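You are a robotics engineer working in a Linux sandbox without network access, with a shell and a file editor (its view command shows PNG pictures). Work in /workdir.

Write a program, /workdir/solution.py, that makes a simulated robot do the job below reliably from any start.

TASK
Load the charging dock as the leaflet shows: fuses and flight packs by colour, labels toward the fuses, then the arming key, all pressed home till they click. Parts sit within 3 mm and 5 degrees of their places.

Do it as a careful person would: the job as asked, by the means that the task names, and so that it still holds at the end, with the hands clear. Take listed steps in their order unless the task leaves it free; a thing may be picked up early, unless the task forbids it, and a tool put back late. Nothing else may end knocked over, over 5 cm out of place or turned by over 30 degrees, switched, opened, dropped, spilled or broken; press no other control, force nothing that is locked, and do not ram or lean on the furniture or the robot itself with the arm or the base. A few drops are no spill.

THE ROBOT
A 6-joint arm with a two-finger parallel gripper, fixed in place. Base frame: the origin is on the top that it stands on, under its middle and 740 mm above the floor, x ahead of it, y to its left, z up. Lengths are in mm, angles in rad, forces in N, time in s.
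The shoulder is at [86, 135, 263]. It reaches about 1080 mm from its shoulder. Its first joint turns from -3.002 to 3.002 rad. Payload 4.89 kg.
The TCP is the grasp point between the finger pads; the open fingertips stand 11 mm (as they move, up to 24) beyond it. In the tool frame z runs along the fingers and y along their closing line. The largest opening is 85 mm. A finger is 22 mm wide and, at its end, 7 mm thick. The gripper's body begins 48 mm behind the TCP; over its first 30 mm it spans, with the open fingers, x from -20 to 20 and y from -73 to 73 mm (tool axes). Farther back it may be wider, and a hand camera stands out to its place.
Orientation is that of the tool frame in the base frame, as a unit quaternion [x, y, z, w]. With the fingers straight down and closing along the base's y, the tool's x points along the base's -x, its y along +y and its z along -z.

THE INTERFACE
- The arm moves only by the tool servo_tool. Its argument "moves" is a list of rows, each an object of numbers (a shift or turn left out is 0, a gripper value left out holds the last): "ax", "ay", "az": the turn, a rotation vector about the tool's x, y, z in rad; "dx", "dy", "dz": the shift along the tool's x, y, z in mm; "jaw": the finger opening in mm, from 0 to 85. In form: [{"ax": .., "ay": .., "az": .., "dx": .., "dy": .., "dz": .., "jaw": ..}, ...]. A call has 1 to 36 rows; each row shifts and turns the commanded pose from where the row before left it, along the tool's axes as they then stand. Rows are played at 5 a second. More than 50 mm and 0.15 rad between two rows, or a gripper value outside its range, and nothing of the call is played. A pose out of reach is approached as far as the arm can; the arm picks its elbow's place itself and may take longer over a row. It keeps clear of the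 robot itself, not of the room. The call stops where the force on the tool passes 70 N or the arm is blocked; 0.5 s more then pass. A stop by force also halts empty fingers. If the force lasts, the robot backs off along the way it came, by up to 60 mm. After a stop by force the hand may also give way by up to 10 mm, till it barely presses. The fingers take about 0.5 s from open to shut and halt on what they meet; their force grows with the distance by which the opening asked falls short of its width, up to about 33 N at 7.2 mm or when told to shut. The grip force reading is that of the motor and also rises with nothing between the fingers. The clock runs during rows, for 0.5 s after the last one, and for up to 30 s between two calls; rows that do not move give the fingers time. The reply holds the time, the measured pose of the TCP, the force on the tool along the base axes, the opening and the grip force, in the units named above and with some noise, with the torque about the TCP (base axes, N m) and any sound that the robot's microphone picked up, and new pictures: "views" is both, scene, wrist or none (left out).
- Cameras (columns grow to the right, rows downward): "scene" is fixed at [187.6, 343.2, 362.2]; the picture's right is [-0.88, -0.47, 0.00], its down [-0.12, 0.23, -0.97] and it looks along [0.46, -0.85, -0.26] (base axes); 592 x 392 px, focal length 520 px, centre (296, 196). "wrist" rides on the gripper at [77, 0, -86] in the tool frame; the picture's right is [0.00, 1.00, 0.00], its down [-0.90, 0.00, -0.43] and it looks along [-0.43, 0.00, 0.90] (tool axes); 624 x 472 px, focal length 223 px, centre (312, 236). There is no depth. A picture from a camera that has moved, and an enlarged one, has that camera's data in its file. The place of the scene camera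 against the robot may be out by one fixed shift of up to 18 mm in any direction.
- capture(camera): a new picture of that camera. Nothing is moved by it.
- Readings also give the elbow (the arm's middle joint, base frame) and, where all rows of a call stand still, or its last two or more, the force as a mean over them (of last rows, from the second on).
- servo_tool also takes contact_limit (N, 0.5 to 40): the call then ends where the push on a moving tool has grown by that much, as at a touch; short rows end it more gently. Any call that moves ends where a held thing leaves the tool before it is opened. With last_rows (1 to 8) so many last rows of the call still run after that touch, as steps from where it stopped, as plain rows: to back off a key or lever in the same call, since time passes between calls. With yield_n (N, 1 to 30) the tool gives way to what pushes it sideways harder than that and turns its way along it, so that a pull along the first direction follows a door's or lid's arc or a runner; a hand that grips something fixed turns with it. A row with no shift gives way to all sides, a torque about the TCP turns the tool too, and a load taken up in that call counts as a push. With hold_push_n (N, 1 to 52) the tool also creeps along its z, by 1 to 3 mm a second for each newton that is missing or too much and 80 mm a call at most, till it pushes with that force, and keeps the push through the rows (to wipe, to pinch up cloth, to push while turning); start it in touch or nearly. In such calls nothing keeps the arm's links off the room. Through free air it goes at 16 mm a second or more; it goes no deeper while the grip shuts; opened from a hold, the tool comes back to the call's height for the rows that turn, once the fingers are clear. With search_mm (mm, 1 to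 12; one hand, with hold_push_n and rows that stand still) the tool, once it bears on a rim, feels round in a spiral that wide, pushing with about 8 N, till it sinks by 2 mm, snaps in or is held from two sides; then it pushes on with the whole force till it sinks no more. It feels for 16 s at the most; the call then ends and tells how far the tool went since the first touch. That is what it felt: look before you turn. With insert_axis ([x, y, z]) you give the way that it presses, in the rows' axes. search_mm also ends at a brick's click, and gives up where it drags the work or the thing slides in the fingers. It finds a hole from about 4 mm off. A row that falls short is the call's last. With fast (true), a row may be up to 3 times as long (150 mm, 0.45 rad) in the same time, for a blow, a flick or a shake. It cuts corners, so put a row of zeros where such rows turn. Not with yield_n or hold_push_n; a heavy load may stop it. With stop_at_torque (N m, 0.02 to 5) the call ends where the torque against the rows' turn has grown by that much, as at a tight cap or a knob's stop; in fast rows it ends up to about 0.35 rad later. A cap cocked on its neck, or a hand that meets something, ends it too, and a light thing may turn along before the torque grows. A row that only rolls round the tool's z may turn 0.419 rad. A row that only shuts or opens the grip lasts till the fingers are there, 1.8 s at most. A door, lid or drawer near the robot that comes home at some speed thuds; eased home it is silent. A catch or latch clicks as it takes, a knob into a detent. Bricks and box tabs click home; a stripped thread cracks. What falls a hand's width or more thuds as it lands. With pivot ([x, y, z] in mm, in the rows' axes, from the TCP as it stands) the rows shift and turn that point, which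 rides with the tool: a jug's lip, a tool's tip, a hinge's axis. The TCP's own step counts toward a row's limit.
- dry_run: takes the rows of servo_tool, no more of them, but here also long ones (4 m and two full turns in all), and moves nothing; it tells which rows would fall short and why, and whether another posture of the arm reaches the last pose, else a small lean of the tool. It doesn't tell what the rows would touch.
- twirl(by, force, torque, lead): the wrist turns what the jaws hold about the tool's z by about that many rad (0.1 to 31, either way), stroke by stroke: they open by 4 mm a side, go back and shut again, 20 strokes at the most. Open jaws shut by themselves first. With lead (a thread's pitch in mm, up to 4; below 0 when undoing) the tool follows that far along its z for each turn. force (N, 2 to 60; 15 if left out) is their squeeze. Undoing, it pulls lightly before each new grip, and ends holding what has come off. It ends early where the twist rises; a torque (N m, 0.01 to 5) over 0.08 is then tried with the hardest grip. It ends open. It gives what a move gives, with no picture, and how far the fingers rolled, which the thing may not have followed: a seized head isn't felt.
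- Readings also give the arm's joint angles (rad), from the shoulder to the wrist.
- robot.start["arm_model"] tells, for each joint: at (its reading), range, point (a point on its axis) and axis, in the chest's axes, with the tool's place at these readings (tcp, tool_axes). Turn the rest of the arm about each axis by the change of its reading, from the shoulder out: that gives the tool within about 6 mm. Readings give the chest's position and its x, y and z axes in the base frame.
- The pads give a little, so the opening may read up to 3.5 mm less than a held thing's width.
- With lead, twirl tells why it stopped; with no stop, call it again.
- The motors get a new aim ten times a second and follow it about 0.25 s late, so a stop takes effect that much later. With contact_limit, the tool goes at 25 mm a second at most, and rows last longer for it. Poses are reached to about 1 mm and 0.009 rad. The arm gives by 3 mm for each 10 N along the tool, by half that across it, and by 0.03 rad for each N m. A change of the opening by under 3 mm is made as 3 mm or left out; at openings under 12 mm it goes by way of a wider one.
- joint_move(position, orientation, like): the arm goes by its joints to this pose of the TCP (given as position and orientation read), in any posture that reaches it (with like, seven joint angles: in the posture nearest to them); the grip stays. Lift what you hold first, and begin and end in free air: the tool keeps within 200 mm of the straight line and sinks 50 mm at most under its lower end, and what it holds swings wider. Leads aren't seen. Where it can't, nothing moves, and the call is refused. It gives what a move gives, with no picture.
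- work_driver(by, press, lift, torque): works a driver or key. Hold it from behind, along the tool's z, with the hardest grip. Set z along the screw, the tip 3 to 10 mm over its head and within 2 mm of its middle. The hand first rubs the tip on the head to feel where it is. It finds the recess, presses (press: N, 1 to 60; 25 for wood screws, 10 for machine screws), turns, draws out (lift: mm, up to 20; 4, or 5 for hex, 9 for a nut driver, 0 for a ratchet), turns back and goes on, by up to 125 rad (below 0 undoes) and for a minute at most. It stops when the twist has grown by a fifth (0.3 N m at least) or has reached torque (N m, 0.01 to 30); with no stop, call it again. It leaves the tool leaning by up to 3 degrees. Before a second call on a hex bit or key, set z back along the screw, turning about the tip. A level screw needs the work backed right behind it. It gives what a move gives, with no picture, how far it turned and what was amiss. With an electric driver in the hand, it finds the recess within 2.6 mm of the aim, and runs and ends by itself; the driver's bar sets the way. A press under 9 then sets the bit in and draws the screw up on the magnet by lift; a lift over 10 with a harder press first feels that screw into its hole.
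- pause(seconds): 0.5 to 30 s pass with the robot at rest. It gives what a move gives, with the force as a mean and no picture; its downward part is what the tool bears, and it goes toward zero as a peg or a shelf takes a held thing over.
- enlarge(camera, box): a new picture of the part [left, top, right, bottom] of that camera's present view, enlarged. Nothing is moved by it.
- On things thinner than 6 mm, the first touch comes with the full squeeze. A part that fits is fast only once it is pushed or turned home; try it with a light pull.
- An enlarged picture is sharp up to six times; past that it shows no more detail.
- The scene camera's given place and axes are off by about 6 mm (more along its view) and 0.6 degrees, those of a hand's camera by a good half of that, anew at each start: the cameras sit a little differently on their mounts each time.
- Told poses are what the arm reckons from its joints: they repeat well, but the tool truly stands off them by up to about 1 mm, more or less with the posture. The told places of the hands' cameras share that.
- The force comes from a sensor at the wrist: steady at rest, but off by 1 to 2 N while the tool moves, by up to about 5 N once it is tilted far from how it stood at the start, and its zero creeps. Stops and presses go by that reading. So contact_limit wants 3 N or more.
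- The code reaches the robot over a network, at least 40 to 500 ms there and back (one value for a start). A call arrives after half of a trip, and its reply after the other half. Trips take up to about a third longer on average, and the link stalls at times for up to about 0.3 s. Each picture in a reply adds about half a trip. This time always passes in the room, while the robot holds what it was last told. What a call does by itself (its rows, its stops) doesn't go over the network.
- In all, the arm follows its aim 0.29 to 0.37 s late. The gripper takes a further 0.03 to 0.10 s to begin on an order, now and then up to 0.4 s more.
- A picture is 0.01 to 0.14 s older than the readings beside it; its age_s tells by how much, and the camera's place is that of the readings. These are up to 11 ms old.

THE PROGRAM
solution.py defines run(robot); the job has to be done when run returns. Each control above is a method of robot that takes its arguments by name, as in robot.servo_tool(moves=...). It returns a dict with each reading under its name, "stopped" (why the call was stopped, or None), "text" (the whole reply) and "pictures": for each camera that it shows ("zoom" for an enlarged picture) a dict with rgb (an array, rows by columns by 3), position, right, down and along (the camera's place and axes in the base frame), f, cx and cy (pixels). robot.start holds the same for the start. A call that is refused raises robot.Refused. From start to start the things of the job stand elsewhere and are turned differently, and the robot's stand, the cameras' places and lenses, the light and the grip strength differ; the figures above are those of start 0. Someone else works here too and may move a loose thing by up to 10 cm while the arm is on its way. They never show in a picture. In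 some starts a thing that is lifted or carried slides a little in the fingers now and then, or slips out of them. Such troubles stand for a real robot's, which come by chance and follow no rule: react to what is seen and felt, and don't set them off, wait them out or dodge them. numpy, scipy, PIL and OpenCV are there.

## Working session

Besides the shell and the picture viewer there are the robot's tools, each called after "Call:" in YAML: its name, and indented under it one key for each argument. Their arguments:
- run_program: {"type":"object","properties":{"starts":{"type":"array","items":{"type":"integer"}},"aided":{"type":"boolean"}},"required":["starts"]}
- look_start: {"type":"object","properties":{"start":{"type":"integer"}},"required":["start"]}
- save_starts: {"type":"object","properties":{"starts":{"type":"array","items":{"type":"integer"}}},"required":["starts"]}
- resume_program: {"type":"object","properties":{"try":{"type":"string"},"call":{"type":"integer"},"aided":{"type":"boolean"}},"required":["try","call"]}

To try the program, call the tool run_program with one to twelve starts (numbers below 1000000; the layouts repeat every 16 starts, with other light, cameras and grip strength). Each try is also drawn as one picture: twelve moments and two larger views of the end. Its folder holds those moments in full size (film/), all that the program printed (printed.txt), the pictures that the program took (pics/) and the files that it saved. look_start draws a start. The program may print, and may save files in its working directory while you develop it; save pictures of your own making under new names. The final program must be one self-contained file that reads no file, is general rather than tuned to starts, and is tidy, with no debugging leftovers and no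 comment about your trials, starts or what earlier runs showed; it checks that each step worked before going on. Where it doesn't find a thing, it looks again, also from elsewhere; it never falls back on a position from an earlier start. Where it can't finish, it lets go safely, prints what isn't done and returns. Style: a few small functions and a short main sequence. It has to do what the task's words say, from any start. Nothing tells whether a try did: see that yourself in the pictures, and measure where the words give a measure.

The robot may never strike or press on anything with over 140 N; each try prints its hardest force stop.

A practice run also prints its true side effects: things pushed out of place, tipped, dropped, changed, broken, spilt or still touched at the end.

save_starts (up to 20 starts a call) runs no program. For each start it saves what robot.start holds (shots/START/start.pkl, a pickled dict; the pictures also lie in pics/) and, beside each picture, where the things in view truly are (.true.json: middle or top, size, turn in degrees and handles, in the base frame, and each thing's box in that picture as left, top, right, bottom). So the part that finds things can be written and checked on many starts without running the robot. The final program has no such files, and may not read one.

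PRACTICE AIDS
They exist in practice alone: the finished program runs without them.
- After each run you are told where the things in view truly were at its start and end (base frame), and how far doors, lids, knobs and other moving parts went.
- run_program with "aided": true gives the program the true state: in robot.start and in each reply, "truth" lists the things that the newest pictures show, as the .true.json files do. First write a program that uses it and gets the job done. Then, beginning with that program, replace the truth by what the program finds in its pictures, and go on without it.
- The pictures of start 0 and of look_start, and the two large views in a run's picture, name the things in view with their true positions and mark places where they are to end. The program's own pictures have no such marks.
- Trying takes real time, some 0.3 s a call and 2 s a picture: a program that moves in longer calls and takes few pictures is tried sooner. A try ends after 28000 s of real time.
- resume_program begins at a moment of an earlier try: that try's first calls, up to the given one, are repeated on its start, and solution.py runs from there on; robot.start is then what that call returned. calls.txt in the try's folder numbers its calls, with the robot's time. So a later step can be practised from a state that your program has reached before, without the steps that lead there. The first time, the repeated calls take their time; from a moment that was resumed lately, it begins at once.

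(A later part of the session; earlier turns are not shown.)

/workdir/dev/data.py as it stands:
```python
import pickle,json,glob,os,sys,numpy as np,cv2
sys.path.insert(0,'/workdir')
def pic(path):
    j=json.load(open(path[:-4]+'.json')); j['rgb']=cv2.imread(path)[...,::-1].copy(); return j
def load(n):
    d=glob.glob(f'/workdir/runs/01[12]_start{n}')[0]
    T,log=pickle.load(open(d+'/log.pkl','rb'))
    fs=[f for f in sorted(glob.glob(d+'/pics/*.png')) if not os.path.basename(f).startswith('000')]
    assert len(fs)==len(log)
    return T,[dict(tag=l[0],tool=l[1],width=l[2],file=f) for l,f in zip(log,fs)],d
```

Call:
run_program:
  starts: [130,131,134,135,137,142,146,147,150,151,153,158]

```text
start 130: the program ran to its end; ended at 1741 s after 823 calls; force stops 0; side effects: none; picture: runs/021_start130/film.png
truly, at the start (base frame, mm): charging dock middle [682.0, -218.0, 22.0], turned -172.0 degrees; blue fuse middle [595.0, -106.0, 3.0], turned -98.0 degrees; blue flight pack middle [936.0, -230.0, 29.0], turned -168.0 degrees; red fuse middle [624.0, -8.0, 11.0], turned -81.0 degrees; red flight pack middle [734.0, -103.0, 29.0], turned 41.0 degrees; yellow fuse middle [542.0, 56.0, 10.0], turned 167.0 degrees; yellow flight pack middle [893.0, 7.0, 29.0], turned 157.0 degrees; red fuse middle [543.0, -99.0, 3.0], turned 154.0 degrees; red flight pack middle [812.0, 30.0, 29.0], turned -136.0 degrees; blue fuse middle [672.0, 81.0, 3.0], turned -16.0 degrees; blue flight pack middle [704.0, 35.0, 29.0], turned 6.0 degrees; yellow fuse middle [691.0, -105.0, 3.0], turned 98.0 degrees; yellow flight pack middle [739.0, -18.0, 29.0], turned 126.0 degrees; arming key middle [518.0, -158.0, 21.0], turned -18.0 degrees; folded teal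 t-shirt middle [383.0, -85.0, 31.0], turned -179.0 degrees
truly, at the end (base frame, mm): charging dock middle [682.0, -218.0, 22.0], turned -172.0 degrees; blue fuse middle [781.0, -171.0, 46.0], turned 8.0 degrees; blue flight pack middle [789.0, -229.0, 51.0], turned -173.0 degrees; red fuse middle [674.0, -186.0, 46.0], turned 8.0 degrees; red flight pack middle [682.0, -244.0, 52.0], turned -172.0 degrees; yellow fuse middle [603.0, -196.0, 46.0], turned -172.0 degrees; yellow flight pack middle [718.0, -239.0, 51.0], turned -172.0 degrees; red fuse middle [746.0, -176.0, 47.0], turned 8.0 degrees; red flight pack middle [754.0, -234.0, 51.0], turned -173.0 degrees; blue fuse middle [638.0, -191.0, 46.0], turned -172.0 degrees; blue flight pack middle [647.0, -249.0, 51.0], turned -172.0 degrees; yellow fuse middle [710.0, -181.0, 46.0], turned 7.0 degrees; yellow flight pack middle [611.0, -254.0, 52.0], turned -172.0 degrees; arming key middle [575.0, -259.0, 43.0], turned 8.0 degrees; folded teal t-shirt middle [383.0, -85.0, 31.0], turned -179.0 degrees; dock leaflet middle [712.0, -428.0, 133.0], turned -175.0 degrees
Trying again for the blue fuse of channel 5: the part slipped from the fingers.
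Trying again for the yellow fuse of channel 6: the part slipped from the fingers.
Trying again for the red pack of channel 4: the part slipped from the fingers.
The dock is loaded.

start 131: the program ran to its end; ended at 1593 s after 730 calls; force stops 0; side effects: none; picture: runs/021_start131/film.png
truly, at the start (base frame, mm): charging dock middle [1017.0, -187.0, -38.0], turned -99.0 degrees; blue fuse middle [855.0, -286.0, -49.0], turned -34.0 degrees; blue flight pack middle [950.0, 27.0, -31.0], turned -119.0 degrees; red fuse middle [743.0, -274.0, -57.0], turned 178.0 degrees; red flight pack middle [837.0, -171.0, -31.0], turned -11.0 degrees; yellow fuse middle [793.0, -348.0, -42.0], turned -172.0 degrees; yellow flight pack middle [728.0, -2.0, -31.0], turned 70.0 degrees; red fuse middle [842.0, -338.0, -49.0], turned -10.0 degrees; red flight pack middle [835.0, -100.0, -31.0], turned -106.0 degrees; blue fuse middle [724.0, -396.0, -57.0], turned -61.0 degrees; blue flight pack middle [733.0, -198.0, -31.0], turned 50.0 degrees; yellow fuse middle [900.0, -137.0, -57.0], turned 42.0 degrees; yellow flight pack middle [908.0, -19.0, -31.0], turned 92.0 degrees; arming key middle [967.0, -352.0, -39.0], turned -37.0 degrees; spare clockwise propeller middle [274.0, 248.0, 7.0], turned -2.0 degrees; spare anticlockwise propeller middle [270.0, 226.0, 7.0], turned -5.0 degrees
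truly, at the end (base frame, mm): charging dock middle [1017.0, -187.0, -38.0], turned -99.0 degrees; blue fuse middle [1002.0, -79.0, -13.0], turned 81.0 degrees; blue flight pack middle [1059.0, -88.0, -9.0], turned -99.0 degrees; red fuse middle [985.0, -185.0, -14.0], turned 82.0 degrees; red flight pack middle [1042.0, -194.0, -9.0], turned -99.0 degrees; yellow flight pack middle [1031.0, -265.0, -9.0], turned -99.0 degrees; red fuse middle [996.0, -113.0, -14.0], turned 81.0 degrees; red flight pack middle [1053.0, -123.0, -9.0], turned -99.0 degrees; blue fuse middle [979.0, -220.0, -14.0], turned 81.0 degrees; blue flight pack middle [1036.0, -229.0, -9.0], turned -99.0 degrees; yellow fuse middle [973.0, -257.0, -14.0], turned 81.0 degrees; yellow flight pack middle [1048.0, -158.0, -9.0], turned -99.0 degrees; arming key middle [1025.0, -302.0, -17.0], turned 81.0 degrees; dock leaflet middle [1258.0, -220.0, 73.0], turned -95.0 degrees; folded teal t-shirt middle [885.0, -517.0, -29.0], turned -89.0 degrees; folded teal t-shirt middle [889.0, -524.0, -50.0], turned -91.0 degrees
The dock is loaded.

start 134: the program ran to its end; ended at 1139 s after 608 calls; force stops 0; side effects: none; picture: runs/021_start134/film.png
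truly, at the start (base frame, mm): charging dock middle [780.0, -176.0, 22.0], turned -2.0 degrees; blue fuse middle [617.0, 10.0, 11.0], turned 9.0 degrees; blue flight pack middle [934.0, -1.0, 29.0], turned -157.0 degrees; red fuse middle [744.0, 62.0, 3.0], turned -94.0 degrees; red flight pack middle [721.0, 1.0, 29.0], turned -15.0 degrees; yellow fuse middle [527.0, 70.0, 3.0], turned 123.0 degrees; yellow flight pack middle [878.0, 2.0, 29.0], turned 76.0 degrees; red fuse middle [583.0, -126.0, 3.0], turned 75.0 degrees; red flight pack middle [887.0, 86.0, 29.0], turned 136.0 degrees; blue fuse middle [676.0, 78.0, 3.0], turned -151.0 degrees; blue flight pack middle [809.0, 19.0, 29.0], turned -134.0 degrees; yellow fuse middle [628.0, -32.0, 11.0], turned 57.0 degrees; yellow flight pack middle [768.0, -74.0, 29.0], turned -124.0 degrees; arming key middle [498.0, -261.0, 21.0], turned -132.0 degrees; folded teal t-shirt middle [383.0, -85.0, 31.0], turned -179.0 degrees; folded teal t-shirt middle [376.0, -89.0, 10.0], turned 179.0 degrees
truly, at the end (base frame, mm): charging dock middle [780.0, -176.0, 22.0], turned -2.0 degrees; blue fuse middle [674.0, -204.0, 46.0], turned -2.0 degrees; blue flight pack middle [934.0, -1.0, 29.0], turned -157.0 degrees; red fuse middle [782.0, -208.0, 46.0], turned -2.0 degrees; red flight pack middle [721.0, 1.0, 29.0], turned -15.0 degrees; yellow fuse middle [766.0, -319.0, 3.0], turned 59.0 degrees; yellow flight pack middle [878.0, 2.0, 29.0], turned 76.0 degrees; red fuse middle [709.0, -205.0, 46.0], turned -2.0 degrees; red flight pack middle [887.0, 86.0, 29.0], turned 136.0 degrees; blue fuse middle [818.0, -209.0, 46.0], turned -2.0 degrees; blue flight pack middle [809.0, 19.0, 29.0], turned -134.0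 degrees; yellow fuse middle [746.0, -206.0, 46.0], turned -2.0 degrees; yellow flight pack middle [768.0, -74.0, 29.0], turned -124.0 degrees; arming key middle [498.0, -261.0, 21.0], turned -132.0 degrees; dock leaflet middle [697.0, -417.0, 133.0], turned 171.0 degrees; folded teal t-shirt middle [383.0, -85.0, 31.0], turned -179.0 degrees
Trying again for the yellow fuse of channel 3: the part slipped from the fingers.
Trying again for the yellow fuse of channel 3: the part slipped from the fingers.
Trying again for the yellow fuse of channel 6: no yellow fuse can be taken.
Trying again for the yellow fuse of channel 6: no yellow fuse can be taken.
Trying again for the yellow fuse of channel 6: no yellow fuse can be taken.
Trying again for the yellow fuse of channel 6: no yellow fuse can be taken.
Trying again for the yellow fuse of channel 6: no yellow fuse can be taken.
Trying again for the yellow fuse of channel 6: no yellow fuse can be taken.
Stopped, as no yellow fuse can be taken. Not home: the yellow fuse of channel 6, the blue pack of channel 1, the red pack of channel 2, the yellow pack of channel 3, the red pack of channel 4, the blue pack of channel 5, the yellow pack of channel 6, the arming key.

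start 135: the program ran to its end; ended at 1508 s after 797 calls; force stops 0; side effects: none; picture: runs/021_start135/film.png
truly, at the start (base frame, mm): charging dock middle [1009.0, -201.0, -38.0], turned -77.0 degrees; blue fuse middle [880.0, -264.0, -57.0], turned 10.0 degrees; blue flight pack middle [929.0, -18.0, -31.0], turned 51.0 degrees; red fuse middle [799.0, -219.0, -54.0], turned -177.0 degrees; red flight pack middle [818.0, -88.0, -31.0], turned -11.0 degrees; yellow fuse middle [795.0, -331.0, -49.0], turned -114.0 degrees; yellow flight pack middle [761.0, -6.0, -31.0], turned -69.0 degrees; red fuse middle [891.0, -356.0, -57.0], turned 111.0 degrees; red flight pack middle [815.0, -174.0, -31.0], turned 27.0 degrees; blue fuse middle [839.0, -331.0, -49.0], turned -153.0 degrees; blue flight pack middle [755.0, -162.0, -31.0], turned 127.0 degrees; yellow fuse middle [854.0, -219.0, -54.0], turned 175.0 degrees; yellow flight pack middle [878.0, -78.0, -31.0], turned 4.0 degrees; arming key middle [1003.0, -370.0, -39.0], turned 175.0 degrees
truly, at the end (base frame, mm): charging dock middle [1009.0, -201.0, -38.0], turned -77.0 degrees; blue fuse middle [955.0, -107.0, -13.0], turned 102.0 degrees; blue flight pack middle [1043.0, -233.0, -9.0], turned -77.0 degrees; red fuse middle [979.0, -211.0, -13.0], turned 102.0 degrees; red flight pack middle [1019.0, -128.0, -9.0], turned -78.0 degrees; yellow fuse middle [995.0, -281.0, -14.0], turned 102.0 degrees; yellow flight pack middle [1027.0, -163.0, -9.0], turned -78.0 degrees; red fuse middle [962.0, -141.0, -13.0], turned 103.0 degrees; red flight pack middle [1035.0, -198.0, -9.0], turned -78.0 degrees; blue fuse middle [987.0, -246.0, -14.0], turned -77.0 degrees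; blue flight pack middle [1011.0, -93.0, -9.0], turned -77.0 degrees; yellow fuse middle [971.0, -176.0, -13.0], turned 102.0 degrees; yellow flight pack middle [1051.0, -269.0, -9.0], turned -77.0 degrees; arming key middle [1059.0, -305.0, -17.0], turned 102.0 degrees; folded teal t-shirt middle [885.0, -517.0, -29.0], turned -89.0 degrees; folded teal t-shirt middle [889.0, -525.0, -50.0], turned -91.0 degrees
The dock is loaded.

start 137: the program ran to its end; ended at 1130 s after 685 calls; force stops 0; side effects: none; picture: runs/021_start137/film.png
truly, at the start (base frame, mm): charging dock middle [1000.0, -130.0, -38.0], turned 93.0 degrees; blue fuse middle [814.0, -261.0, -49.0], turned -50.0 degrees; blue flight pack middle [811.0, 5.0, -31.0], turned 84.0 degrees; red fuse middle [734.0, -188.0, -57.0], turned -102.0 degrees; red flight pack middle [837.0, -180.0, -31.0], turned -138.0 degrees; yellow fuse middle [798.0, -381.0, -49.0], turned 8.0 degrees; yellow flight pack middle [774.0, 56.0, -31.0], turned 92.0 degrees; red fuse middle [840.0, -360.0, -41.0], turned -90.0 degrees; red flight pack middle [747.0, -128.0, -31.0], turned 13.0 degrees; blue fuse middle [757.0, -295.0, -49.0], turned 175.0 degrees; blue flight pack middle [830.0, -51.0, -31.0], turned -68.0 degrees; yellow fuse middle [840.0, -250.0, -41.0], turned -90.0 degrees; yellow flight pack middle [860.0, -115.0, -31.0], turned 59.0 degrees; arming key middle [987.0, -298.0, -39.0], turned -28.0 degrees; duster middle [239.0, 20.0, 4.0], its own corners [[164.0, -74.0, 1.0], [333.0, -63.0, 1.0], [320.0, 116.0, 1.0], [157.0, 103.0, 1.0]], 95% lying open
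truly, at the end (base frame, mm): charging dock middle [1000.0, -129.0, -38.0], turned 93.0 degrees; blue fuse middle [1037.0, -232.0, -13.0], turned 93.0 degrees; blue flight pack middle [979.0, -235.0, -9.0], turned 93.0 degrees; red fuse middle [1032.0, -124.0, -14.0], turned 92.0 degrees; red flight pack middle [974.0, -128.0, -9.0], turned 93.0 degrees; yellow fuse middle [1029.0, -53.0, -14.0], turned 93.0 degrees; yellow flight pack middle [976.0, -164.0, -9.0], turned 93.0 degrees; red fuse middle [1035.0, -197.0, -14.0], turned -87.0 degrees; red flight pack middle [977.0, -200.0, -9.0], turned 93.0 degrees; blue fuse middle [1030.0, -88.0, -14.0], turned 93.0 degrees; blue flight pack middle [972.0, -92.0, -9.0], turned 93.0 degrees; yellow fuse middle [1034.0, -160.0, -14.0], turned -88.0 degrees; yellow flight pack middle [971.0, -56.0, -9.0], turned 93.0 degrees; arming key middle [969.0, -19.0, -17.0], turned -88.0 degrees; dock leaflet middle [1233.0, -184.0, 73.0], turned -97.0 degrees; folded teal t-shirt middle [885.0, -517.0, -29.0], turned -89.0 degrees
The dock is loaded.

start 142: the program ran to its end; ended at 1144 s after 683 calls; force stops 0; side effects: none; picture: runs/021_start142/film.png
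truly, at the start (base frame, mm): charging dock middle [986.0, -175.0, -38.0], turned -88.0 degrees; blue fuse middle [813.0, -283.0, -49.0], turned 0.0 degrees; blue flight pack middle [886.0, -185.0, -31.0], turned 140.0 degrees; red fuse middle [748.0, -205.0, -57.0], turned -120.0 degrees; red flight pack middle [827.0, -164.0, -31.0], turned -49.0 degrees; yellow fuse middle [713.0, -438.0, -57.0], turned -63.0 degrees; yellow flight pack middle [886.0, 27.0, -31.0], turned 143.0 degrees; red fuse middle [796.0, -344.0, -49.0], turned -80.0 degrees; red flight pack middle [799.0, -33.0, -31.0], turned -48.0 degrees; blue fuse middle [780.0, -305.0, -41.0], turned -90.0 degrees; blue flight pack middle [844.0, -83.0, -31.0], turned -24.0 degrees; yellow fuse middle [881.0, -292.0, -57.0], turned -7.0 degrees; yellow flight pack middle [968.0, -3.0, -31.0], turned -19.0 degrees; arming key middle [925.0, -375.0, -39.0], turned 84.0 degrees; spare clockwise propeller middle [274.0, 248.0, 7.0], turned -2.0 degrees; spare anticlockwise propeller middle [270.0, 226.0, 7.0], turned -5.0 degrees
truly, at the end (base frame, mm): charging dock middle [986.0, -175.0, -38.0], turned -88.0 degrees; blue fuse middle [956.0, -215.0, -14.0], turned 92.0 degrees; blue flight pack middle [1014.0, -212.0, -9.0], turned -88.0 degrees; red fuse middle [952.0, -107.0, -14.0], turned 92.0 degrees; red flight pack middle [1012.0, -177.0, -9.0], turned -88.0 degrees; yellow fuse middle [953.0, -144.0, -14.0], turned 92.0 degrees; yellow flight pack middle [1015.0, -249.0, -9.0], turned -88.0 degrees; red fuse middle [954.0, -179.0, -13.0], turned 92.0 degrees; red flight pack middle [1010.0, -105.0, -9.0], turned -88.0 degrees; blue fuse middle [950.0, -72.0, -14.0], turned -88.0 degrees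; blue flight pack middle [1008.0, -69.0, -9.0], turned -88.0 degrees; yellow fuse middle [957.0, -251.0, -14.0], turned 92.0 degrees; yellow flight pack middle [1011.0, -141.0, -9.0], turned -88.0 degrees; arming key middle [1016.0, -286.0, -17.0], turned 92.0 degrees; folded teal t-shirt middle [885.0, -517.0, -29.0], turned -89.0 degrees; dock leaflet middle [1241.0, -192.0, 73.0], turned -88.0 degrees
The dock is loaded.

start 146: the program ran to its end; ended at 1255 s after 682 calls; force stops 0; side effects: none; picture: runs/021_start146/film.png
truly, at the start (base frame, mm): charging dock middle [682.0, -217.0, 22.0], turned -172.0 degrees; blue fuse middle [595.0, -106.0, 3.0], turned -98.0 degrees; blue flight pack middle [936.0, -230.0, 29.0], turned -168.0 degrees; red fuse middle [624.0, -8.0, 11.0], turned -81.0 degrees; red flight pack middle [734.0, -103.0, 29.0], turned 41.0 degrees; yellow fuse middle [542.0, 56.0, 10.0], turned 167.0 degrees; yellow flight pack middle [893.0, 7.0, 29.0], turned 157.0 degrees; red fuse middle [543.0, -99.0, 3.0], turned 154.0 degrees; red flight pack middle [812.0, 30.0, 29.0], turned -136.0 degrees; blue fuse middle [672.0, 81.0, 3.0], turned -16.0 degrees; blue flight pack middle [704.0, 35.0, 29.0], turned 6.0 degrees; yellow fuse middle [692.0, -105.0, 3.0], turned 98.0 degrees; yellow flight pack middle [739.0, -18.0, 29.0], turned 126.0 degrees; arming key middle [518.0, -158.0, 21.0], turned -18.0 degrees; folded teal t-shirt middle [383.0, -85.0, 31.0], turned -179.0 degrees; folded teal t-shirt middle [376.0, -89.0, 10.0], turned 179.0 degrees
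truly, at the end (base frame, mm): charging dock middle [682.0, -217.0, 22.0], turned -172.0 degrees; blue fuse middle [781.0, -171.0, 47.0], turned 8.0 degrees; blue flight pack middle [790.0, -228.0, 51.0], turned -172.0 degrees; red fuse middle [675.0, -186.0, 46.0], turned 8.0 degrees; red flight pack middle [683.0, -244.0, 51.0], turned -172.0 degrees; yellow fuse middle [603.0, -196.0, 46.0], turned -172.0 degrees; yellow flight pack middle [718.0, -239.0, 52.0], turned -172.0 degrees; red fuse middle [746.0, -176.0, 47.0], turned 7.0 degrees; red flight pack middle [754.0, -234.0, 51.0], turned -172.0 degrees; blue fuse middle [639.0, -191.0, 46.0], turned 7.0 degrees; blue flight pack middle [647.0, -249.0, 51.0], turned -172.0 degrees; yellow fuse middle [710.0, -181.0, 47.0], turned 8.0 degrees; yellow flight pack middle [611.0, -254.0, 52.0], turned -172.0 degrees; arming key middle [575.0, -259.0, 43.0], turned 9.0 degrees; folded teal t-shirt middle [383.0, -85.0, 31.0], turned -179.0 degrees; dock leaflet middle [712.0, -428.0, 133.0], turned -175.0 degrees
The dock is loaded.

start 147: the program ran to its end; ended at 1954 s after 1130 calls; force stops 0; side effects: none; picture: runs/021_start147/film.png
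truly, at the start (base frame, mm): charging dock middle [1017.0, -187.0, -38.0], turned -99.0 degrees; blue fuse middle [855.0, -286.0, -49.0], turned -34.0 degrees; blue flight pack middle [950.0, 27.0, -31.0], turned -119.0 degrees; red fuse middle [743.0, -274.0, -57.0], turned 178.0 degrees; red flight pack middle [837.0, -171.0, -31.0], turned -11.0 degrees; yellow fuse middle [793.0, -348.0, -42.0], turned -172.0 degrees; yellow flight pack middle [728.0, -2.0, -31.0], turned 70.0 degrees; red fuse middle [842.0, -338.0, -49.0], turned -10.0 degrees; red flight pack middle [835.0, -100.0, -31.0], turned -106.0 degrees; blue fuse middle [724.0, -396.0, -57.0], turned -61.0 degrees; blue flight pack middle [733.0, -198.0, -31.0], turned 50.0 degrees; yellow fuse middle [900.0, -137.0, -57.0], turned 42.0 degrees; yellow flight pack middle [908.0, -19.0, -31.0], turned 92.0 degrees; arming key middle [967.0, -352.0, -39.0], turned -37.0 degrees; duster middle [239.0, 20.0, 4.0], its own corners [[164.0, -74.0, 1.0], [333.0, -63.0, 1.0], [320.0, 116.0, 1.0], [157.0, 103.0, 1.0]], 95% lying open
truly, at the end (base frame, mm): charging dock middle [1016.0, -187.0, -38.0], turned -99.0 degrees; blue fuse middle [1002.0, -78.0, -14.0], turned 81.0 degrees; blue flight pack middle [1059.0, -88.0, -9.0], turned -99.0 degrees; red fuse middle [984.0, -184.0, -14.0], turned 81.0 degrees; red flight pack middle [1042.0, -194.0, -9.0], turned -99.0 degrees; yellow fuse middle [973.0, -256.0, -14.0], turned -99.0 degrees; yellow flight pack middle [1030.0, -265.0, -9.0], turned -99.0 degrees; red fuse middle [996.0, -114.0, -14.0], turned 81.0 degrees; red flight pack middle [1053.0, -123.0, -9.0], turned -99.0 degrees; blue fuse middle [979.0, -220.0, -14.0], turned 81.0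 degrees; blue flight pack middle [1036.0, -229.0, -9.0], turned -99.0 degrees; yellow fuse middle [990.0, -149.0, -14.0], turned -99.0 degrees; yellow flight pack middle [1047.0, -158.0, -9.0], turned -99.0 degrees; arming key middle [1024.0, -302.0, -17.0], turned -99.0 degrees; dock leaflet middle [1258.0, -220.0, 73.0], turned -95.0 degrees; folded teal t-shirt middle [885.0, -517.0, -29.0], turned -89.0 degrees
Trying again for the yellow fuse of channel 3: the part slipped from the fingers.
Trying again for the yellow fuse of channel 3: the part slipped from the fingers.
Trying again for the yellow fuse of channel 3: the part slipped from the fingers.
Trying again for the yellow fuse of channel 6: the part slipped from the fingers.
Trying again for the yellow fuse of channel 6: the fingers did not close on the yellow fuse as they should (0.0 mm).
Trying again for the yellow fuse of channel 6: the yellow fuse is not where it was put.
Trying again for the yellow pack of channel 6: the part slipped from the fingers.
The dock is loaded.

start 150: the program ran to its end; ended at 1205 s after 680 calls; force stops 0; side effects: none; picture: runs/021_start150/film.png
truly, at the start (base frame, mm): charging dock middle [780.0, -175.0, 22.0], turned -2.0 degrees; blue fuse middle [617.0, 10.0, 11.0], turned 9.0 degrees; blue flight pack middle [934.0, -1.0, 29.0], turned -157.0 degrees; red fuse middle [744.0, 62.0, 3.0], turned -94.0 degrees; red flight pack middle [721.0, 1.0, 29.0], turned -15.0 degrees; yellow fuse middle [527.0, 70.0, 3.0], turned 123.0 degrees; yellow flight pack middle [878.0, 3.0, 29.0], turned 76.0 degrees; red fuse middle [583.0, -125.0, 3.0], turned 75.0 degrees; red flight pack middle [887.0, 87.0, 29.0], turned 136.0 degrees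; blue fuse middle [676.0, 78.0, 3.0], turned -151.0 degrees; blue flight pack middle [809.0, 19.0, 29.0], turned -134.0 degrees; yellow fuse middle [628.0, -32.0, 11.0], turned 57.0 degrees; yellow flight pack middle [768.0, -74.0, 29.0], turned -124.0 degrees; arming key middle [498.0, -261.0, 21.0], turned -132.0 degrees; dock leaflet middle [697.0, -417.0, 133.0], turned 171.0 degrees; folded teal t-shirt middle [383.0, -85.0, 31.0], turned -179.0 degrees
truly, at the end (base frame, mm): charging dock middle [780.0, -175.0, 22.0], turned -2.0 degrees; blue fuse middle [674.0, -204.0, 47.0], turned -2.0 degrees; blue flight pack middle [820.0, -150.0, 51.0], turned -1.0 degrees; red fuse middle [782.0, -207.0, 46.0], turned -2.0 degrees; red flight pack middle [712.0, -147.0, 51.0], turned -2.0 degrees; yellow fuse middle [745.0, -206.0, 46.0], turned -2.0 degrees; yellow flight pack middle [856.0, -152.0, 51.0], turned -1.0 degrees; red fuse middle [710.0, -205.0, 46.0], turned -1.0 degrees; red flight pack middle [784.0, -149.0, 51.0], turned -2.0 degrees; blue fuse middle [818.0, -208.0, 47.0], turned -2.0 degrees; blue flight pack middle [676.0, -146.0, 51.0], turned -2.0 degrees; yellow fuse middle [854.0, -210.0, 46.0], turned -2.0 degrees; yellow flight pack middle [748.0, -148.0, 51.0], turned -2.0 degrees; arming key middle [893.0, -153.0, 43.0], turned 178.0 degrees; dock leaflet middle [697.0, -417.0, 133.0], turned 171.0 degrees; folded teal t-shirt middle [383.0, -85.0, 31.0], turned -179.0 degrees
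The dock is loaded.

start 151: the program ran to its end; ended at 1713 s after 780 calls; force stops 0; side effects: none; picture: runs/021_start151/film.png
truly, at the start (base frame, mm): charging dock middle [1009.0, -201.0, -38.0], turned -77.0 degrees; blue fuse middle [880.0, -264.0, -57.0], turned 10.0 degrees; blue flight pack middle [929.0, -18.0, -31.0], turned 51.0 degrees; red fuse middle [799.0, -219.0, -54.0], turned -177.0 degrees; red flight pack middle [818.0, -88.0, -31.0], turned -11.0 degrees; yellow fuse middle [795.0, -331.0, -49.0], turned -114.0 degrees; yellow flight pack middle [761.0, -6.0, -31.0], turned -69.0 degrees; red fuse middle [891.0, -356.0, -57.0], turned 111.0 degrees; red flight pack middle [815.0, -174.0, -31.0], turned 27.0 degrees; blue fuse middle [839.0, -331.0, -49.0], turned -153.0 degrees; blue flight pack middle [755.0, -162.0, -31.0], turned 127.0 degrees; yellow fuse middle [854.0, -219.0, -54.0], turned 175.0 degrees; yellow flight pack middle [878.0, -78.0, -31.0], turned 4.0 degrees; arming key middle [1003.0, -370.0, -39.0], turned 175.0 degrees
truly, at the end (base frame, mm): charging dock middle [1009.0, -201.0, -38.0], turned -77.0 degrees; blue fuse middle [987.0, -246.0, -14.0], turned 103.0 degrees; blue flight pack middle [1043.0, -233.0, -9.0], turned -77.0 degrees; red fuse middle [978.0, -211.0, -13.0], turned 103.0 degrees; red flight pack middle [1019.0, -128.0, -9.0], turned -77.0 degrees; yellow fuse middle [995.0, -281.0, -14.0], turned 103.0 degrees; yellow flight pack middle [1027.0, -163.0, -9.0], turned -77.0 degrees; red fuse middle [962.0, -141.0, -13.0], turned 103.0 degrees; red flight pack middle [1035.0, -198.0, -9.0], turned -77.0 degrees; blue fuse middle [954.0, -106.0, -14.0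], turned -77.0 degrees; blue flight pack middle [1011.0, -93.0, -9.0], turned -77.0 degrees; yellow fuse middle [970.0, -176.0, -14.0], turned 103.0 degrees; yellow flight pack middle [1051.0, -268.0, -9.0], turned -77.0 degrees; arming key middle [1060.0, -305.0, -17.0], turned 103.0 degrees; folded teal t-shirt middle [885.0, -517.0, -29.0], turned -89.0 degrees; folded teal t-shirt middle [889.0, -524.0, -50.0], turned -91.0 degrees
The dock is loaded.

start 153: the program ran to its end; ended at 1676 s after 944 calls; force stops 0; side effects: none; picture: runs/021_start153/film.png
truly, at the start (base frame, mm): charging dock middle [1000.0, -130.0, -38.0], turned 93.0 degrees; blue fuse middle [814.0, -261.0, -49.0], turned -50.0 degrees; blue flight pack middle [811.0, 5.0, -31.0], turned 84.0 degrees; red fuse middle [734.0, -188.0, -57.0], turned -102.0 degrees; red flight pack middle [837.0, -180.0, -31.0], turned -138.0 degrees; yellow fuse middle [798.0, -381.0, -49.0], turned 8.0 degrees; yellow flight pack middle [774.0, 56.0, -31.0], turned 92.0 degrees; red fuse middle [840.0, -360.0, -41.0], turned -90.0 degrees; red flight pack middle [747.0, -128.0, -31.0], turned 13.0 degrees; blue fuse middle [757.0, -295.0, -49.0], turned 175.0 degrees; blue flight pack middle [830.0, -51.0, -31.0], turned -68.0 degrees; yellow fuse middle [840.0, -250.0, -41.0], turned -90.0 degrees; yellow flight pack middle [860.0, -115.0, -31.0], turned 59.0 degrees; arming key middle [987.0, -298.0, -39.0], turned -28.0 degrees
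truly, at the end (base frame, mm): charging dock middle [1000.0, -129.0, -38.0], turned 93.0 degrees; blue fuse middle [1037.0, -232.0, -14.0], turned 93.0 degrees; blue flight pack middle [979.0, -236.0, -9.0], turned 93.0 degrees; red fuse middle [1032.0, -125.0, -14.0], turned 93.0 degrees; red flight pack middle [977.0, -200.0, -9.0], turned 93.0 degrees; yellow fuse middle [1029.0, -54.0, -14.0], turned 93.0 degrees; yellow flight pack middle [976.0, -164.0, -9.0], turned 93.0 degrees; red fuse middle [1035.0, -197.0, -13.0], turned 92.0 degrees; red flight pack middle [974.0, -128.0, -9.0], turned 93.0 degrees; blue fuse middle [1030.0, -89.0, -14.0], turned 93.0 degrees; blue flight pack middle [972.0, -92.0, -9.0], turned 92.0 degrees; yellow fuse middle [1034.0, -160.0, -13.0], turned -88.0 degrees; yellow flight pack middle [971.0, -56.0, -9.0], turned 92.0 degrees; arming key middle [969.0, -19.0, -17.0], turned -87.0 degrees; dock leaflet middle [1233.0, -184.0, 73.0], turned -97.0 degrees; folded teal t-shirt middle [885.0, -517.0, -29.0], turned -89.0 degrees
Trying again for the red fuse of channel 2: the part slipped from the fingers.
Trying again for the red fuse of channel 2: the part slipped from the fingers.
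Trying again for the red fuse of channel 4: the part slipped from the fingers.
Trying again for the red fuse of channel 4: the fingers did not close on the red fuse as they should (0.0 mm).
Trying again for the red pack of channel 2: the pack did not go into its opening.
The dock is loaded.

start 158: the program ran to its end; ended at 1477 s after 810 calls; force stops 0; side effects: none; picture: runs/021_start158/film.png
truly, at the start (base frame, mm): charging dock middle [986.0, -175.0, -38.0], turned -88.0 degrees; blue fuse middle [813.0, -283.0, -49.0], turned 0.0 degrees; blue flight pack middle [886.0, -185.0, -31.0], turned 140.0 degrees; red fuse middle [748.0, -205.0, -57.0], turned -120.0 degrees; red flight pack middle [827.0, -164.0, -31.0], turned -49.0 degrees; yellow fuse middle [713.0, -438.0, -57.0], turned -63.0 degrees; yellow flight pack middle [886.0, 27.0, -31.0], turned 143.0 degrees; red fuse middle [796.0, -344.0, -49.0], turned -80.0 degrees; red flight pack middle [799.0, -33.0, -31.0], turned -48.0 degrees; blue fuse middle [780.0, -305.0, -41.0], turned -90.0 degrees; blue flight pack middle [844.0, -83.0, -31.0], turned -24.0 degrees; yellow fuse middle [881.0, -292.0, -57.0], turned -7.0 degrees; yellow flight pack middle [968.0, -3.0, -31.0], turned -19.0 degrees; arming key middle [925.0, -375.0, -39.0], turned 84.0 degrees
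truly, at the end (base frame, mm): charging dock middle [986.0, -175.0, -38.0], turned -88.0 degrees; blue fuse middle [955.0, -215.0, -13.0], turned 92.0 degrees; blue flight pack middle [1013.0, -212.0, -9.0], turned -88.0 degrees; red fuse middle [952.0, -107.0, -13.0], turned 92.0 degrees; red flight pack middle [1012.0, -177.0, -9.0], turned -88.0 degrees; yellow fuse middle [953.0, -143.0, -13.0], turned 92.0 degrees; yellow flight pack middle [1015.0, -249.0, -9.0], turned -88.0 degrees; red fuse middle [954.0, -179.0, -13.0], turned 92.0 degrees; red flight pack middle [1009.0, -105.0, -9.0], turned -88.0 degrees; blue fuse middle [950.0, -71.0, -14.0], turned -88.0 degrees; blue flight pack middle [1008.0, -69.0, -9.0], turned -88.0 degrees; yellow fuse middle [957.0, -251.0, -13.0], turned 93.0 degrees; yellow flight pack middle [1011.0, -141.0, -9.0], turned -87.0 degrees; arming key middle [1016.0, -286.0, -17.0], turned 92.0 degrees; folded teal t-shirt middle [893.0, -523.0, -29.0], turned -89.0 degrees; dock leaflet middle [1241.0, -192.0, 73.0], turned -88.0 degrees
Trying again for the yellow fuse of channel 3: the fingers did not close on the yellow fuse as they should (0.0 mm).
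Trying again for the yellow fuse of channel 3: something is in the way.
Trying again for the yellow fuse of channel 3: something is in the way.
The dock is loaded.
```

```bash
cd /workdir; grep -v "press\|ease" runs/021_start134/log.txt | sed -n '/yellow fuse of channel 3/,$p' | cut -c1-200 | head -90; for d in runs/021_*; do echo -n "$d $(grep -c 'heard snap' $d/log.txt) probes $(grep -c probe $d/log.txt); "; done
```

```text
call 177 the yellow fuse of channel 3 <- fuse [529.5  72.1   1.4] [ 577.1 -109.9    1.3] 8.32 18.9 [5. 5.]
   line up 48 0.09 [-0.2 -0.1 -0.1] 0.44
   down [0.1 0.5 0.2] True [-0.5  0.3  1.2]
   off centre -0.42
   took 18.8 37.7 336.4
   set [0.1 0.4 0.1] True
   fit yellow fuse [ 577.1 -109.9    1.3] fuse [ 577.2 -109.7    2.5] 0.07
   part yellow fuse [ 577.2 -109.7    2.5] moved [ 0.1  0.2 -0. ] [-0.  1. -0.] yaw 149.73
call 202 the yellow fuse of channel 3 <- fuse [ 577.2 -109.7    1.2] home 5.84 18.9 [55. 35.]
   line up 48 0.11 [-0.  -0.3  0. ] 0.18
   down [0.2 0.2 0.6] True [-1.9  1.4  2.4]
   off centre 0.01
   took 18.8 37.5 389.1
      STOP stopped in row 6: the held thing left the tool; the commanded pose is now the measured one call 214
TROUBLE the part slipped from the fingers call 214
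   dock 112 112 0.1 [-0.2 -0.3  0.3] 0.04 view [  1.3 -52.3 297.1]
board score 0.88
survey 10 10 431.5
   with rough 11 {'yellow'}
   fit yellow fuse [ 599.  -126.2    0.8] fuse [ 598.8 -125.6    2.5] 0.09
   part yellow fuse [ 598.8 -125.6    2.5] moved [-0.3  0.5  0.5] [0. 1. 0.] yaw 71.21
call 244 the yellow fuse of channel 3 <- fuse [ 598.8 -125.6    1.3] [ 593.1 -125.9    1.3] 8.63 18.9 [0. 0.]
   line up 48 0.1 [-0.   0.1 -0. ] 0.27
   down [-0.2 -0.4  0.4] True [ 0.2 -0.5  0.8]
   off centre 0.38
   took 19.1 37.8 469.8
   set [ 0.4  0.7 -0.2] True
   fit yellow fuse [ 593.1 -125.9    1.3] fuse [ 593.5 -125.8    2.5] 0.09
   part yellow fuse [ 593.5 -125.8    2.5] moved [0.4 0.1 0. ] [-0.  1. -0.] yaw 164.76
call 269 the yellow fuse of channel 3 <- fuse [ 593.5 -125.8    1.3] home 6.35 18.9 [50. 40.]
   line up 48 0.11 [ 0.  -0.3  0.1] 0.22
   down [0.4 0.3 0.5] True [-1.8  1.7  2.3]
   off centre 0.4
   took 18.8 37.9 523.9
      STOP stopped in row 24: the held thing left the tool; the commanded pose is now the measured one call 281
TROUBLE the part slipped from the fingers call 281
   dock 112 112 0.13 [-0.1 -0.1  0.5] 0.05 view [ -0.5 -51.4 299.1]
board score 0.85
survey 10 10 568.0
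   with rough 11 {'yellow'}
   fit yellow fuse [ 763.8 -317.9    0.8] fuse [ 763.5 -317.2    2.3] 0.11
   part yellow fuse [ 763.5 -317.2    2.3] moved [-0.3  0.7  0.3] [ 0. -1.  0.] yaw 59.7
call 311 the yellow fuse of channel 3 <- fuse [630.6 -34.6   8.9] [ 593.1 -109.9    1.3] 8.67 18.9 [0. 0.]
   line up 48 0.14 [0.1 0.2 0.2] 0.01
   down [ 0.3  0.3 -0.1] True [ 0.1 -0.3  1. ]
   off centre -0.35
   took 19.1 38.1 608.0
   set [ 0.3 -0.6 -0.3] True
   fit yellow fuse [ 593.1 -109.9    1.3] fuse [ 593.5 -111.     2.2] 0.11
   part yellow fuse [ 593.5 -111.     2.2] moved [ 0.4 -1.1 -0.3] [ 0. -1. -0.] yaw -29.87
call 337 the yellow fuse of channel 3 <- fuse [ 593.5 -111.     1. ] home 6.73 18.9 [50. 40.]
   line up 48 0.1 [-0.  -0.2  0.1] 0.08
   down [-0.4  0.4  0.4] True [-1.4  1.1  2. ]
   off centre -0.57
   took 18.8 37.3 663.3
   dock 111 111 0.12 [-0.2 -0.5  0.2] 0.0 view [-34.  107.7  96.4]
   in hand 0.4 truth None
   probe 0.0 0.0
      heard snap servo_tool call 365
   seated True [-0.7 -0.6  0.1] 694.4
call 368 the red fuse of channel 4 <- fuse [740.6  62.1   1.2] [ 593.1 -125.9    1.3] 10.63 19.3 [0. 0.]
   line up 48 0.12 [-0.1 -0.2 -0. ] 0.08
   down [-0.5  0.   0.3] True [-0.1 -0.4  1.1]
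   off centre -0.53
   took 19.1 38.0 723.1
   set [-0.4 -0.   0. ] True
   fit red fuse [ 593.1 -125.9    1.3] fuse [ 593.  -126.3    2.4] 0.12
   part red fuse [ 593.  -126.3    2.4] moved [-0.1 -0.5 -0.1] [0. 1. 0.] yaw 164.96
call 393 the red fuse of channel 4 <- fuse [ 593.  -126.3    1.2] home 6.35 18.9 [50. 40.]
   line up 48 0.17 [ 0.  -0.2  0.3] 0.14
   down [0.3 0.8 0.1] True [-1.5  1.3  1.9]
   off centre 0.15
   took 18.8 37.8 777.8
   dock 112 112 0.09 [ 0.1 -0.4  0.3] 0.05 view [  2.4 106.4  97.5]
   in hand 0.6 truth None
   probe 0.0 0.0
      heard snap servo_tool call 426
   seated True [-0.1 -0.3  0.4] 813.0
call 430 the blue fuse of channel 5 <- fuse [674.2  80.6   1.3] [ 593.1 -125.9    1.3] 8.62 18.9 [0. 0.]
   line up 48 0.16 [ 0.2  0.1 -0. ] 1.0
   down [-0.1 -0.9  0.3] True [ 0.1 -0.5  1.3]
   off centre 0.51
   took 18.8 37.5 837.7
   set [ 0.3 -0.2  0.1] True
   fit blue fuse [ 593.1 -125.9    1.3] fuse [ 593.3 -126.3    2.5] 0.19
   part blue fuse [ 593.3 -126.3    2.5] moved [ 0.2 -0.4  0. ] [0. 1. 0.] yaw -149.28
call 455 the blue fuse of channel 5 <- fuse [ 593.3 -126.3    1.3] home 6.67 18.9 [45. 45.]
   line up 48 0.12 [0.2 0.  0.1] 0.47
   down [-0.4  0.1  0.3] True [-0.6  1.4  2.3]
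   off centre 0.44
runs/021_start130 13 probes 13; runs/021_start131 13 probes 13; runs/021_start134 5 probes 5; runs/021_start135 13 probes 14; runs/021_start137 13 probes 13; runs/021_start142 13 probes 13; runs/021_start146 13 probes 13; runs/021_start147 13 probes 13; runs/021_start150 13 probes 13; runs/021_start151 13 probes 13; runs/021_start153 13 probes 14; runs/021_start158 13 probes 13; 
```

View /workdir/runs/021_start134/film.png

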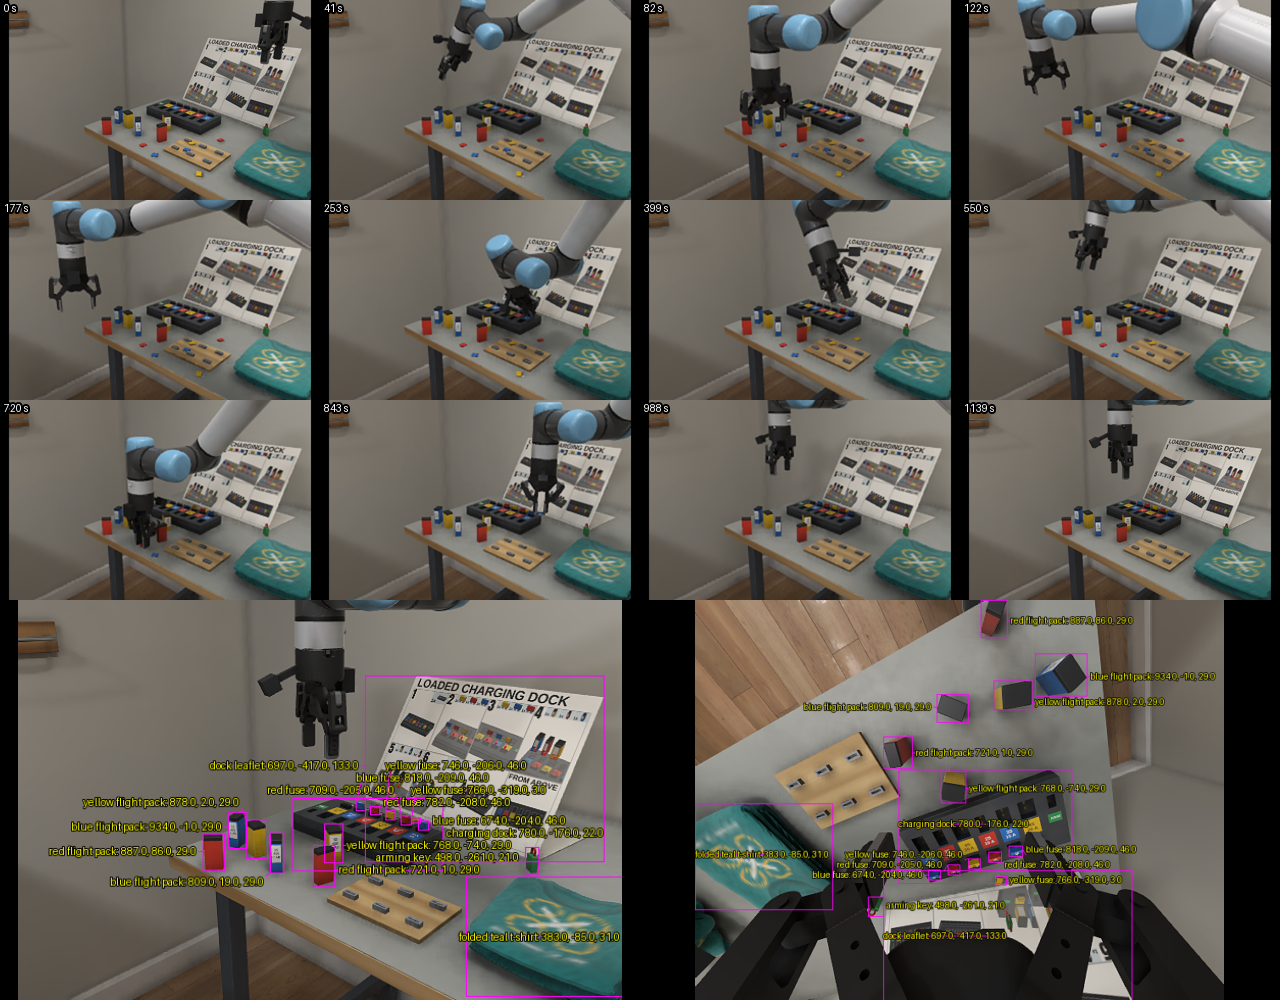

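```bash
cd /workdir/dev && cat lib.py && cat t27.py && sed -n 1,40p t10.py
```

```text
import glob,types,sys,numpy as np
sys.path.insert(0,'/workdir/dev')
from data import *
S=types.ModuleType('S'); sys.modules['S']=S
exec(compile(''.join(open(f).read() for f in sorted(glob.glob('/workdir/src/[a-z]_*.py'))),'/workdir/dev/all.py','exec'),S.__dict__)
open('/workdir/dev/all.py','w').write(''.join(open(f).read() for f in sorted(glob.glob('/workdir/src/[a-z]_*.py'))))
np.set_printoptions(precision=2,suppress=True,linewidth=220)
# dropped parts: can the planner get them home?
from lib import *
import time
W=pickle.load(open('/workdir/dev/worlds.pkl','rb'))
def d(t): return f"{np.degrees(np.arccos(min(1,-t[2,2]))):.0f}"
P={'up':np.eye(3),'ny':S.turn(S.X,np.pi/2),'nY':S.turn(S.X,-np.pi/2),'wx':S.turn(S.Y,np.pi/2),'wX':S.turn(S.Y,-np.pi/2),'down':S.turn(S.X,np.pi)}
def name(f):
    return min(P,key=lambda k:np.abs(P[k][2]-f[2,:3]).sum())
for seed in map(int,sys.argv[1:]):
    r=np.random.default_rng(seed); n=16+seed%16
    dock,cols,board,parts=W[n]; B=S.Bench(dock,cols,board); B.loose=[S.Part(*p) for p in parts]; B.stands=np.array([p.place for p in B.loose]); out=''; t0=time.time()
    k=int(r.choice([0,1,2,3,4,5,6,7,8,9,10,11,12,6,7,8,9,10,11,12]))
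    for slot in B.slots[:k+1]:
        c=[p for p in B.loose if (p.kind,p.colour)==(slot.kind,slot.colour)]; part=c[r.integers(len(c))]
        B.loose.remove(part); slot.filled=slot is not B.slots[k]
    rel=B.relief()
    for _ in range(1000):
        post=r.choice({'fuse':['ny','nY'],'pack':['ny','nY','wx','wX','wx','wX','down'],'key':['wx','wX','wx','wX','ny']}[part.kind])
        place=part.place+r.uniform(0,0.8)*(slot.part(dock).place-part.place)+r.normal(0,35,3); place[2]=0; g=place[2]=B.ground_under(place)
        f=S.rests(part,S.turn(S.UP,r.uniform(0,6.3))@P[post],place)[0]; q=S.replace(part,frame=f)
        pts=S.carry(f,S.lattice(*q.bounds,2))
        R0=S.Relief(B.origin,np.full((1400,1400),B.table,np.float32))
        for b in B.fixtures()+[p.corners for p in B.loose+B.seated()]: R0.add(b)
        h=R0.at(pts,1)
        if h.max()<g+0.5 and h.min()>g-0.5: break
    B.loose=[p for p in B.loose if (p.kind,p.colour)!=(q.kind,q.colour)]+[q]; B.stands=np.vstack([B.stands,q.place])
    out=f'{slot} {post} at {np.round(q.place)} dock {np.round((q.place-dock[:3,3])@dock[:3,:3])[:2]} cap {np.degrees(np.arctan2(np.cross(S.outward(q.place),f[:3,2])[2],S.outward(q.place)@f[:3,2])):.0f}:'
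    for k in range(7):
        try: m=S.next_move(B,slot)
        except S.Trouble as e: out+=f' !!{e}'; break
        g=m.grasp.tools
        out+=f' {m.part.kind[0]}{m.grasp.widths:.0f}/{m.grasp.openings:.0f}:{d(m.part.frame@g)}>{d(m.frame@g)}({m.cost:.1f})'+('' if m.home else '~'+name(m.frame))
        if m.home: break
        m.part.frame=m.frame if m.part.kind!='fuse' else min(S.twins(m.part,S.rests(m.part,P['ny'],m.frame[:3,3]*[1,1,0]+S.UP*B.table)),key=lambda f:S.angle_between(f,m.frame))
    else: out+=' !!loop'
    print(seed,n-16,round(time.time()-t0),out,flush=True)
from lib import *
import time
W=pickle.load(open('/workdir/dev/worlds.pkl','rb'))
def d(t): return f"{np.degrees(np.arccos(min(1,-t[2,2]))):.0f}"
for n in map(int,sys.argv[1:]):
    dock,cols,board,parts=W[n]; B=S.Bench(dock,cols,board); B.loose=[S.Part(*p) for p in parts]; B.stands=np.array([p.place for p in B.loose]); out=''; t0=time.time()
    for slot in B.slots:
        for k in range(5):
            try: m=S.next_move(B,slot)
            except S.Trouble as e: out+=f' !!{e}'; break
            g=m.grasp.tools
            out+=f' {m.part.kind[0]}{m.grasp.widths:.0f}/{m.grasp.openings:.0f}:{d(m.part.frame@g)}>{d(m.frame@g)}({m.cost:.1f})'+('' if m.home else '~')
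            if m.home: B.loose.remove(m.part); slot.filled=True; break
            m.part.frame=m.frame if m.part.kind!='fuse' else min(S.twins(m.part,S.rests(m.part,S.postures(m.part)[0],m.frame[:3,3]*[1,1,0]+S.UP*B.table)),key=lambda f:S.angle_between(f,m.frame))
    print(n,round(time.time()-t0),out,flush=True)
```

```bash
cd /workdir && python3 - <<'EOF'
import json,glob
for f in sorted(glob.glob('shots/*/pics/*scene.true.json'))[:40]:
    t=json.load(open(f)); t=t if isinstance(t,list) else t.get('things',t)
    l=[x for x in t if 'leaflet' in x['name']]; d=[x for x in t if 'charging' in x['name']]
    print(f.split('/')[1], {k:v for k,v in l[0].items() if k not in('box','name')} if l else None, d[0].get('centre') if d else None, d[0].get('yaw') if d else None)
EOF
```

```text
0 None [464.0, -521.0, 22.0] 142.0
1 {'centre': [413.0, -539.0, 133.0], 'size': [420.0, 193.0, 265.0], 'yaw': 134.0, 'tilt': 0, 'foot_top_z': [0.0, 265.0]} [557.0, -359.0, 22.0] 132.0
10 None [787.0, -62.0, 22.0] -1.0
11 {'centre': [313.0, -569.0, 133.0], 'size': [420.0, 193.0, 265.0], 'yaw': 142.0, 'tilt': 0, 'foot_top_z': [0.0, 265.0]} [529.0, -452.0, 22.0] 135.0
12 {'centre': [56.0, -658.0, 133.0], 'size': [420.0, 193.0, 265.0], 'yaw': 146.0, 'tilt': 0, 'foot_top_z': [0.0, 265.0]} [298.0, -591.0, 22.0] 132.0
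13 {'centre': [697.0, -347.0, 133.0], 'size': [420.0, 193.0, 265.0], 'yaw': 174.0, 'tilt': 0, 'foot_top_z': [0.0, 265.0]} [694.0, -122.0, 22.0] -174.0
14 None [986.0, -175.0, -38.0] -88.0
15 None [805.0, -201.0, 22.0] -176.0
2 None [682.0, -218.0, 22.0] -172.0
3 None [1017.0, -187.0, -38.0] -99.0
4 None [821.0, -142.0, 22.0] -164.0
5 None [729.0, -70.0, 22.0] -180.0
6 None [780.0, -175.0, 22.0] -2.0
7 None [1009.0, -201.0, -38.0] -77.0
8 None [719.0, -128.0, 22.0] -178.0
9 None [1000.0, -130.0, -38.0] 93.0
```

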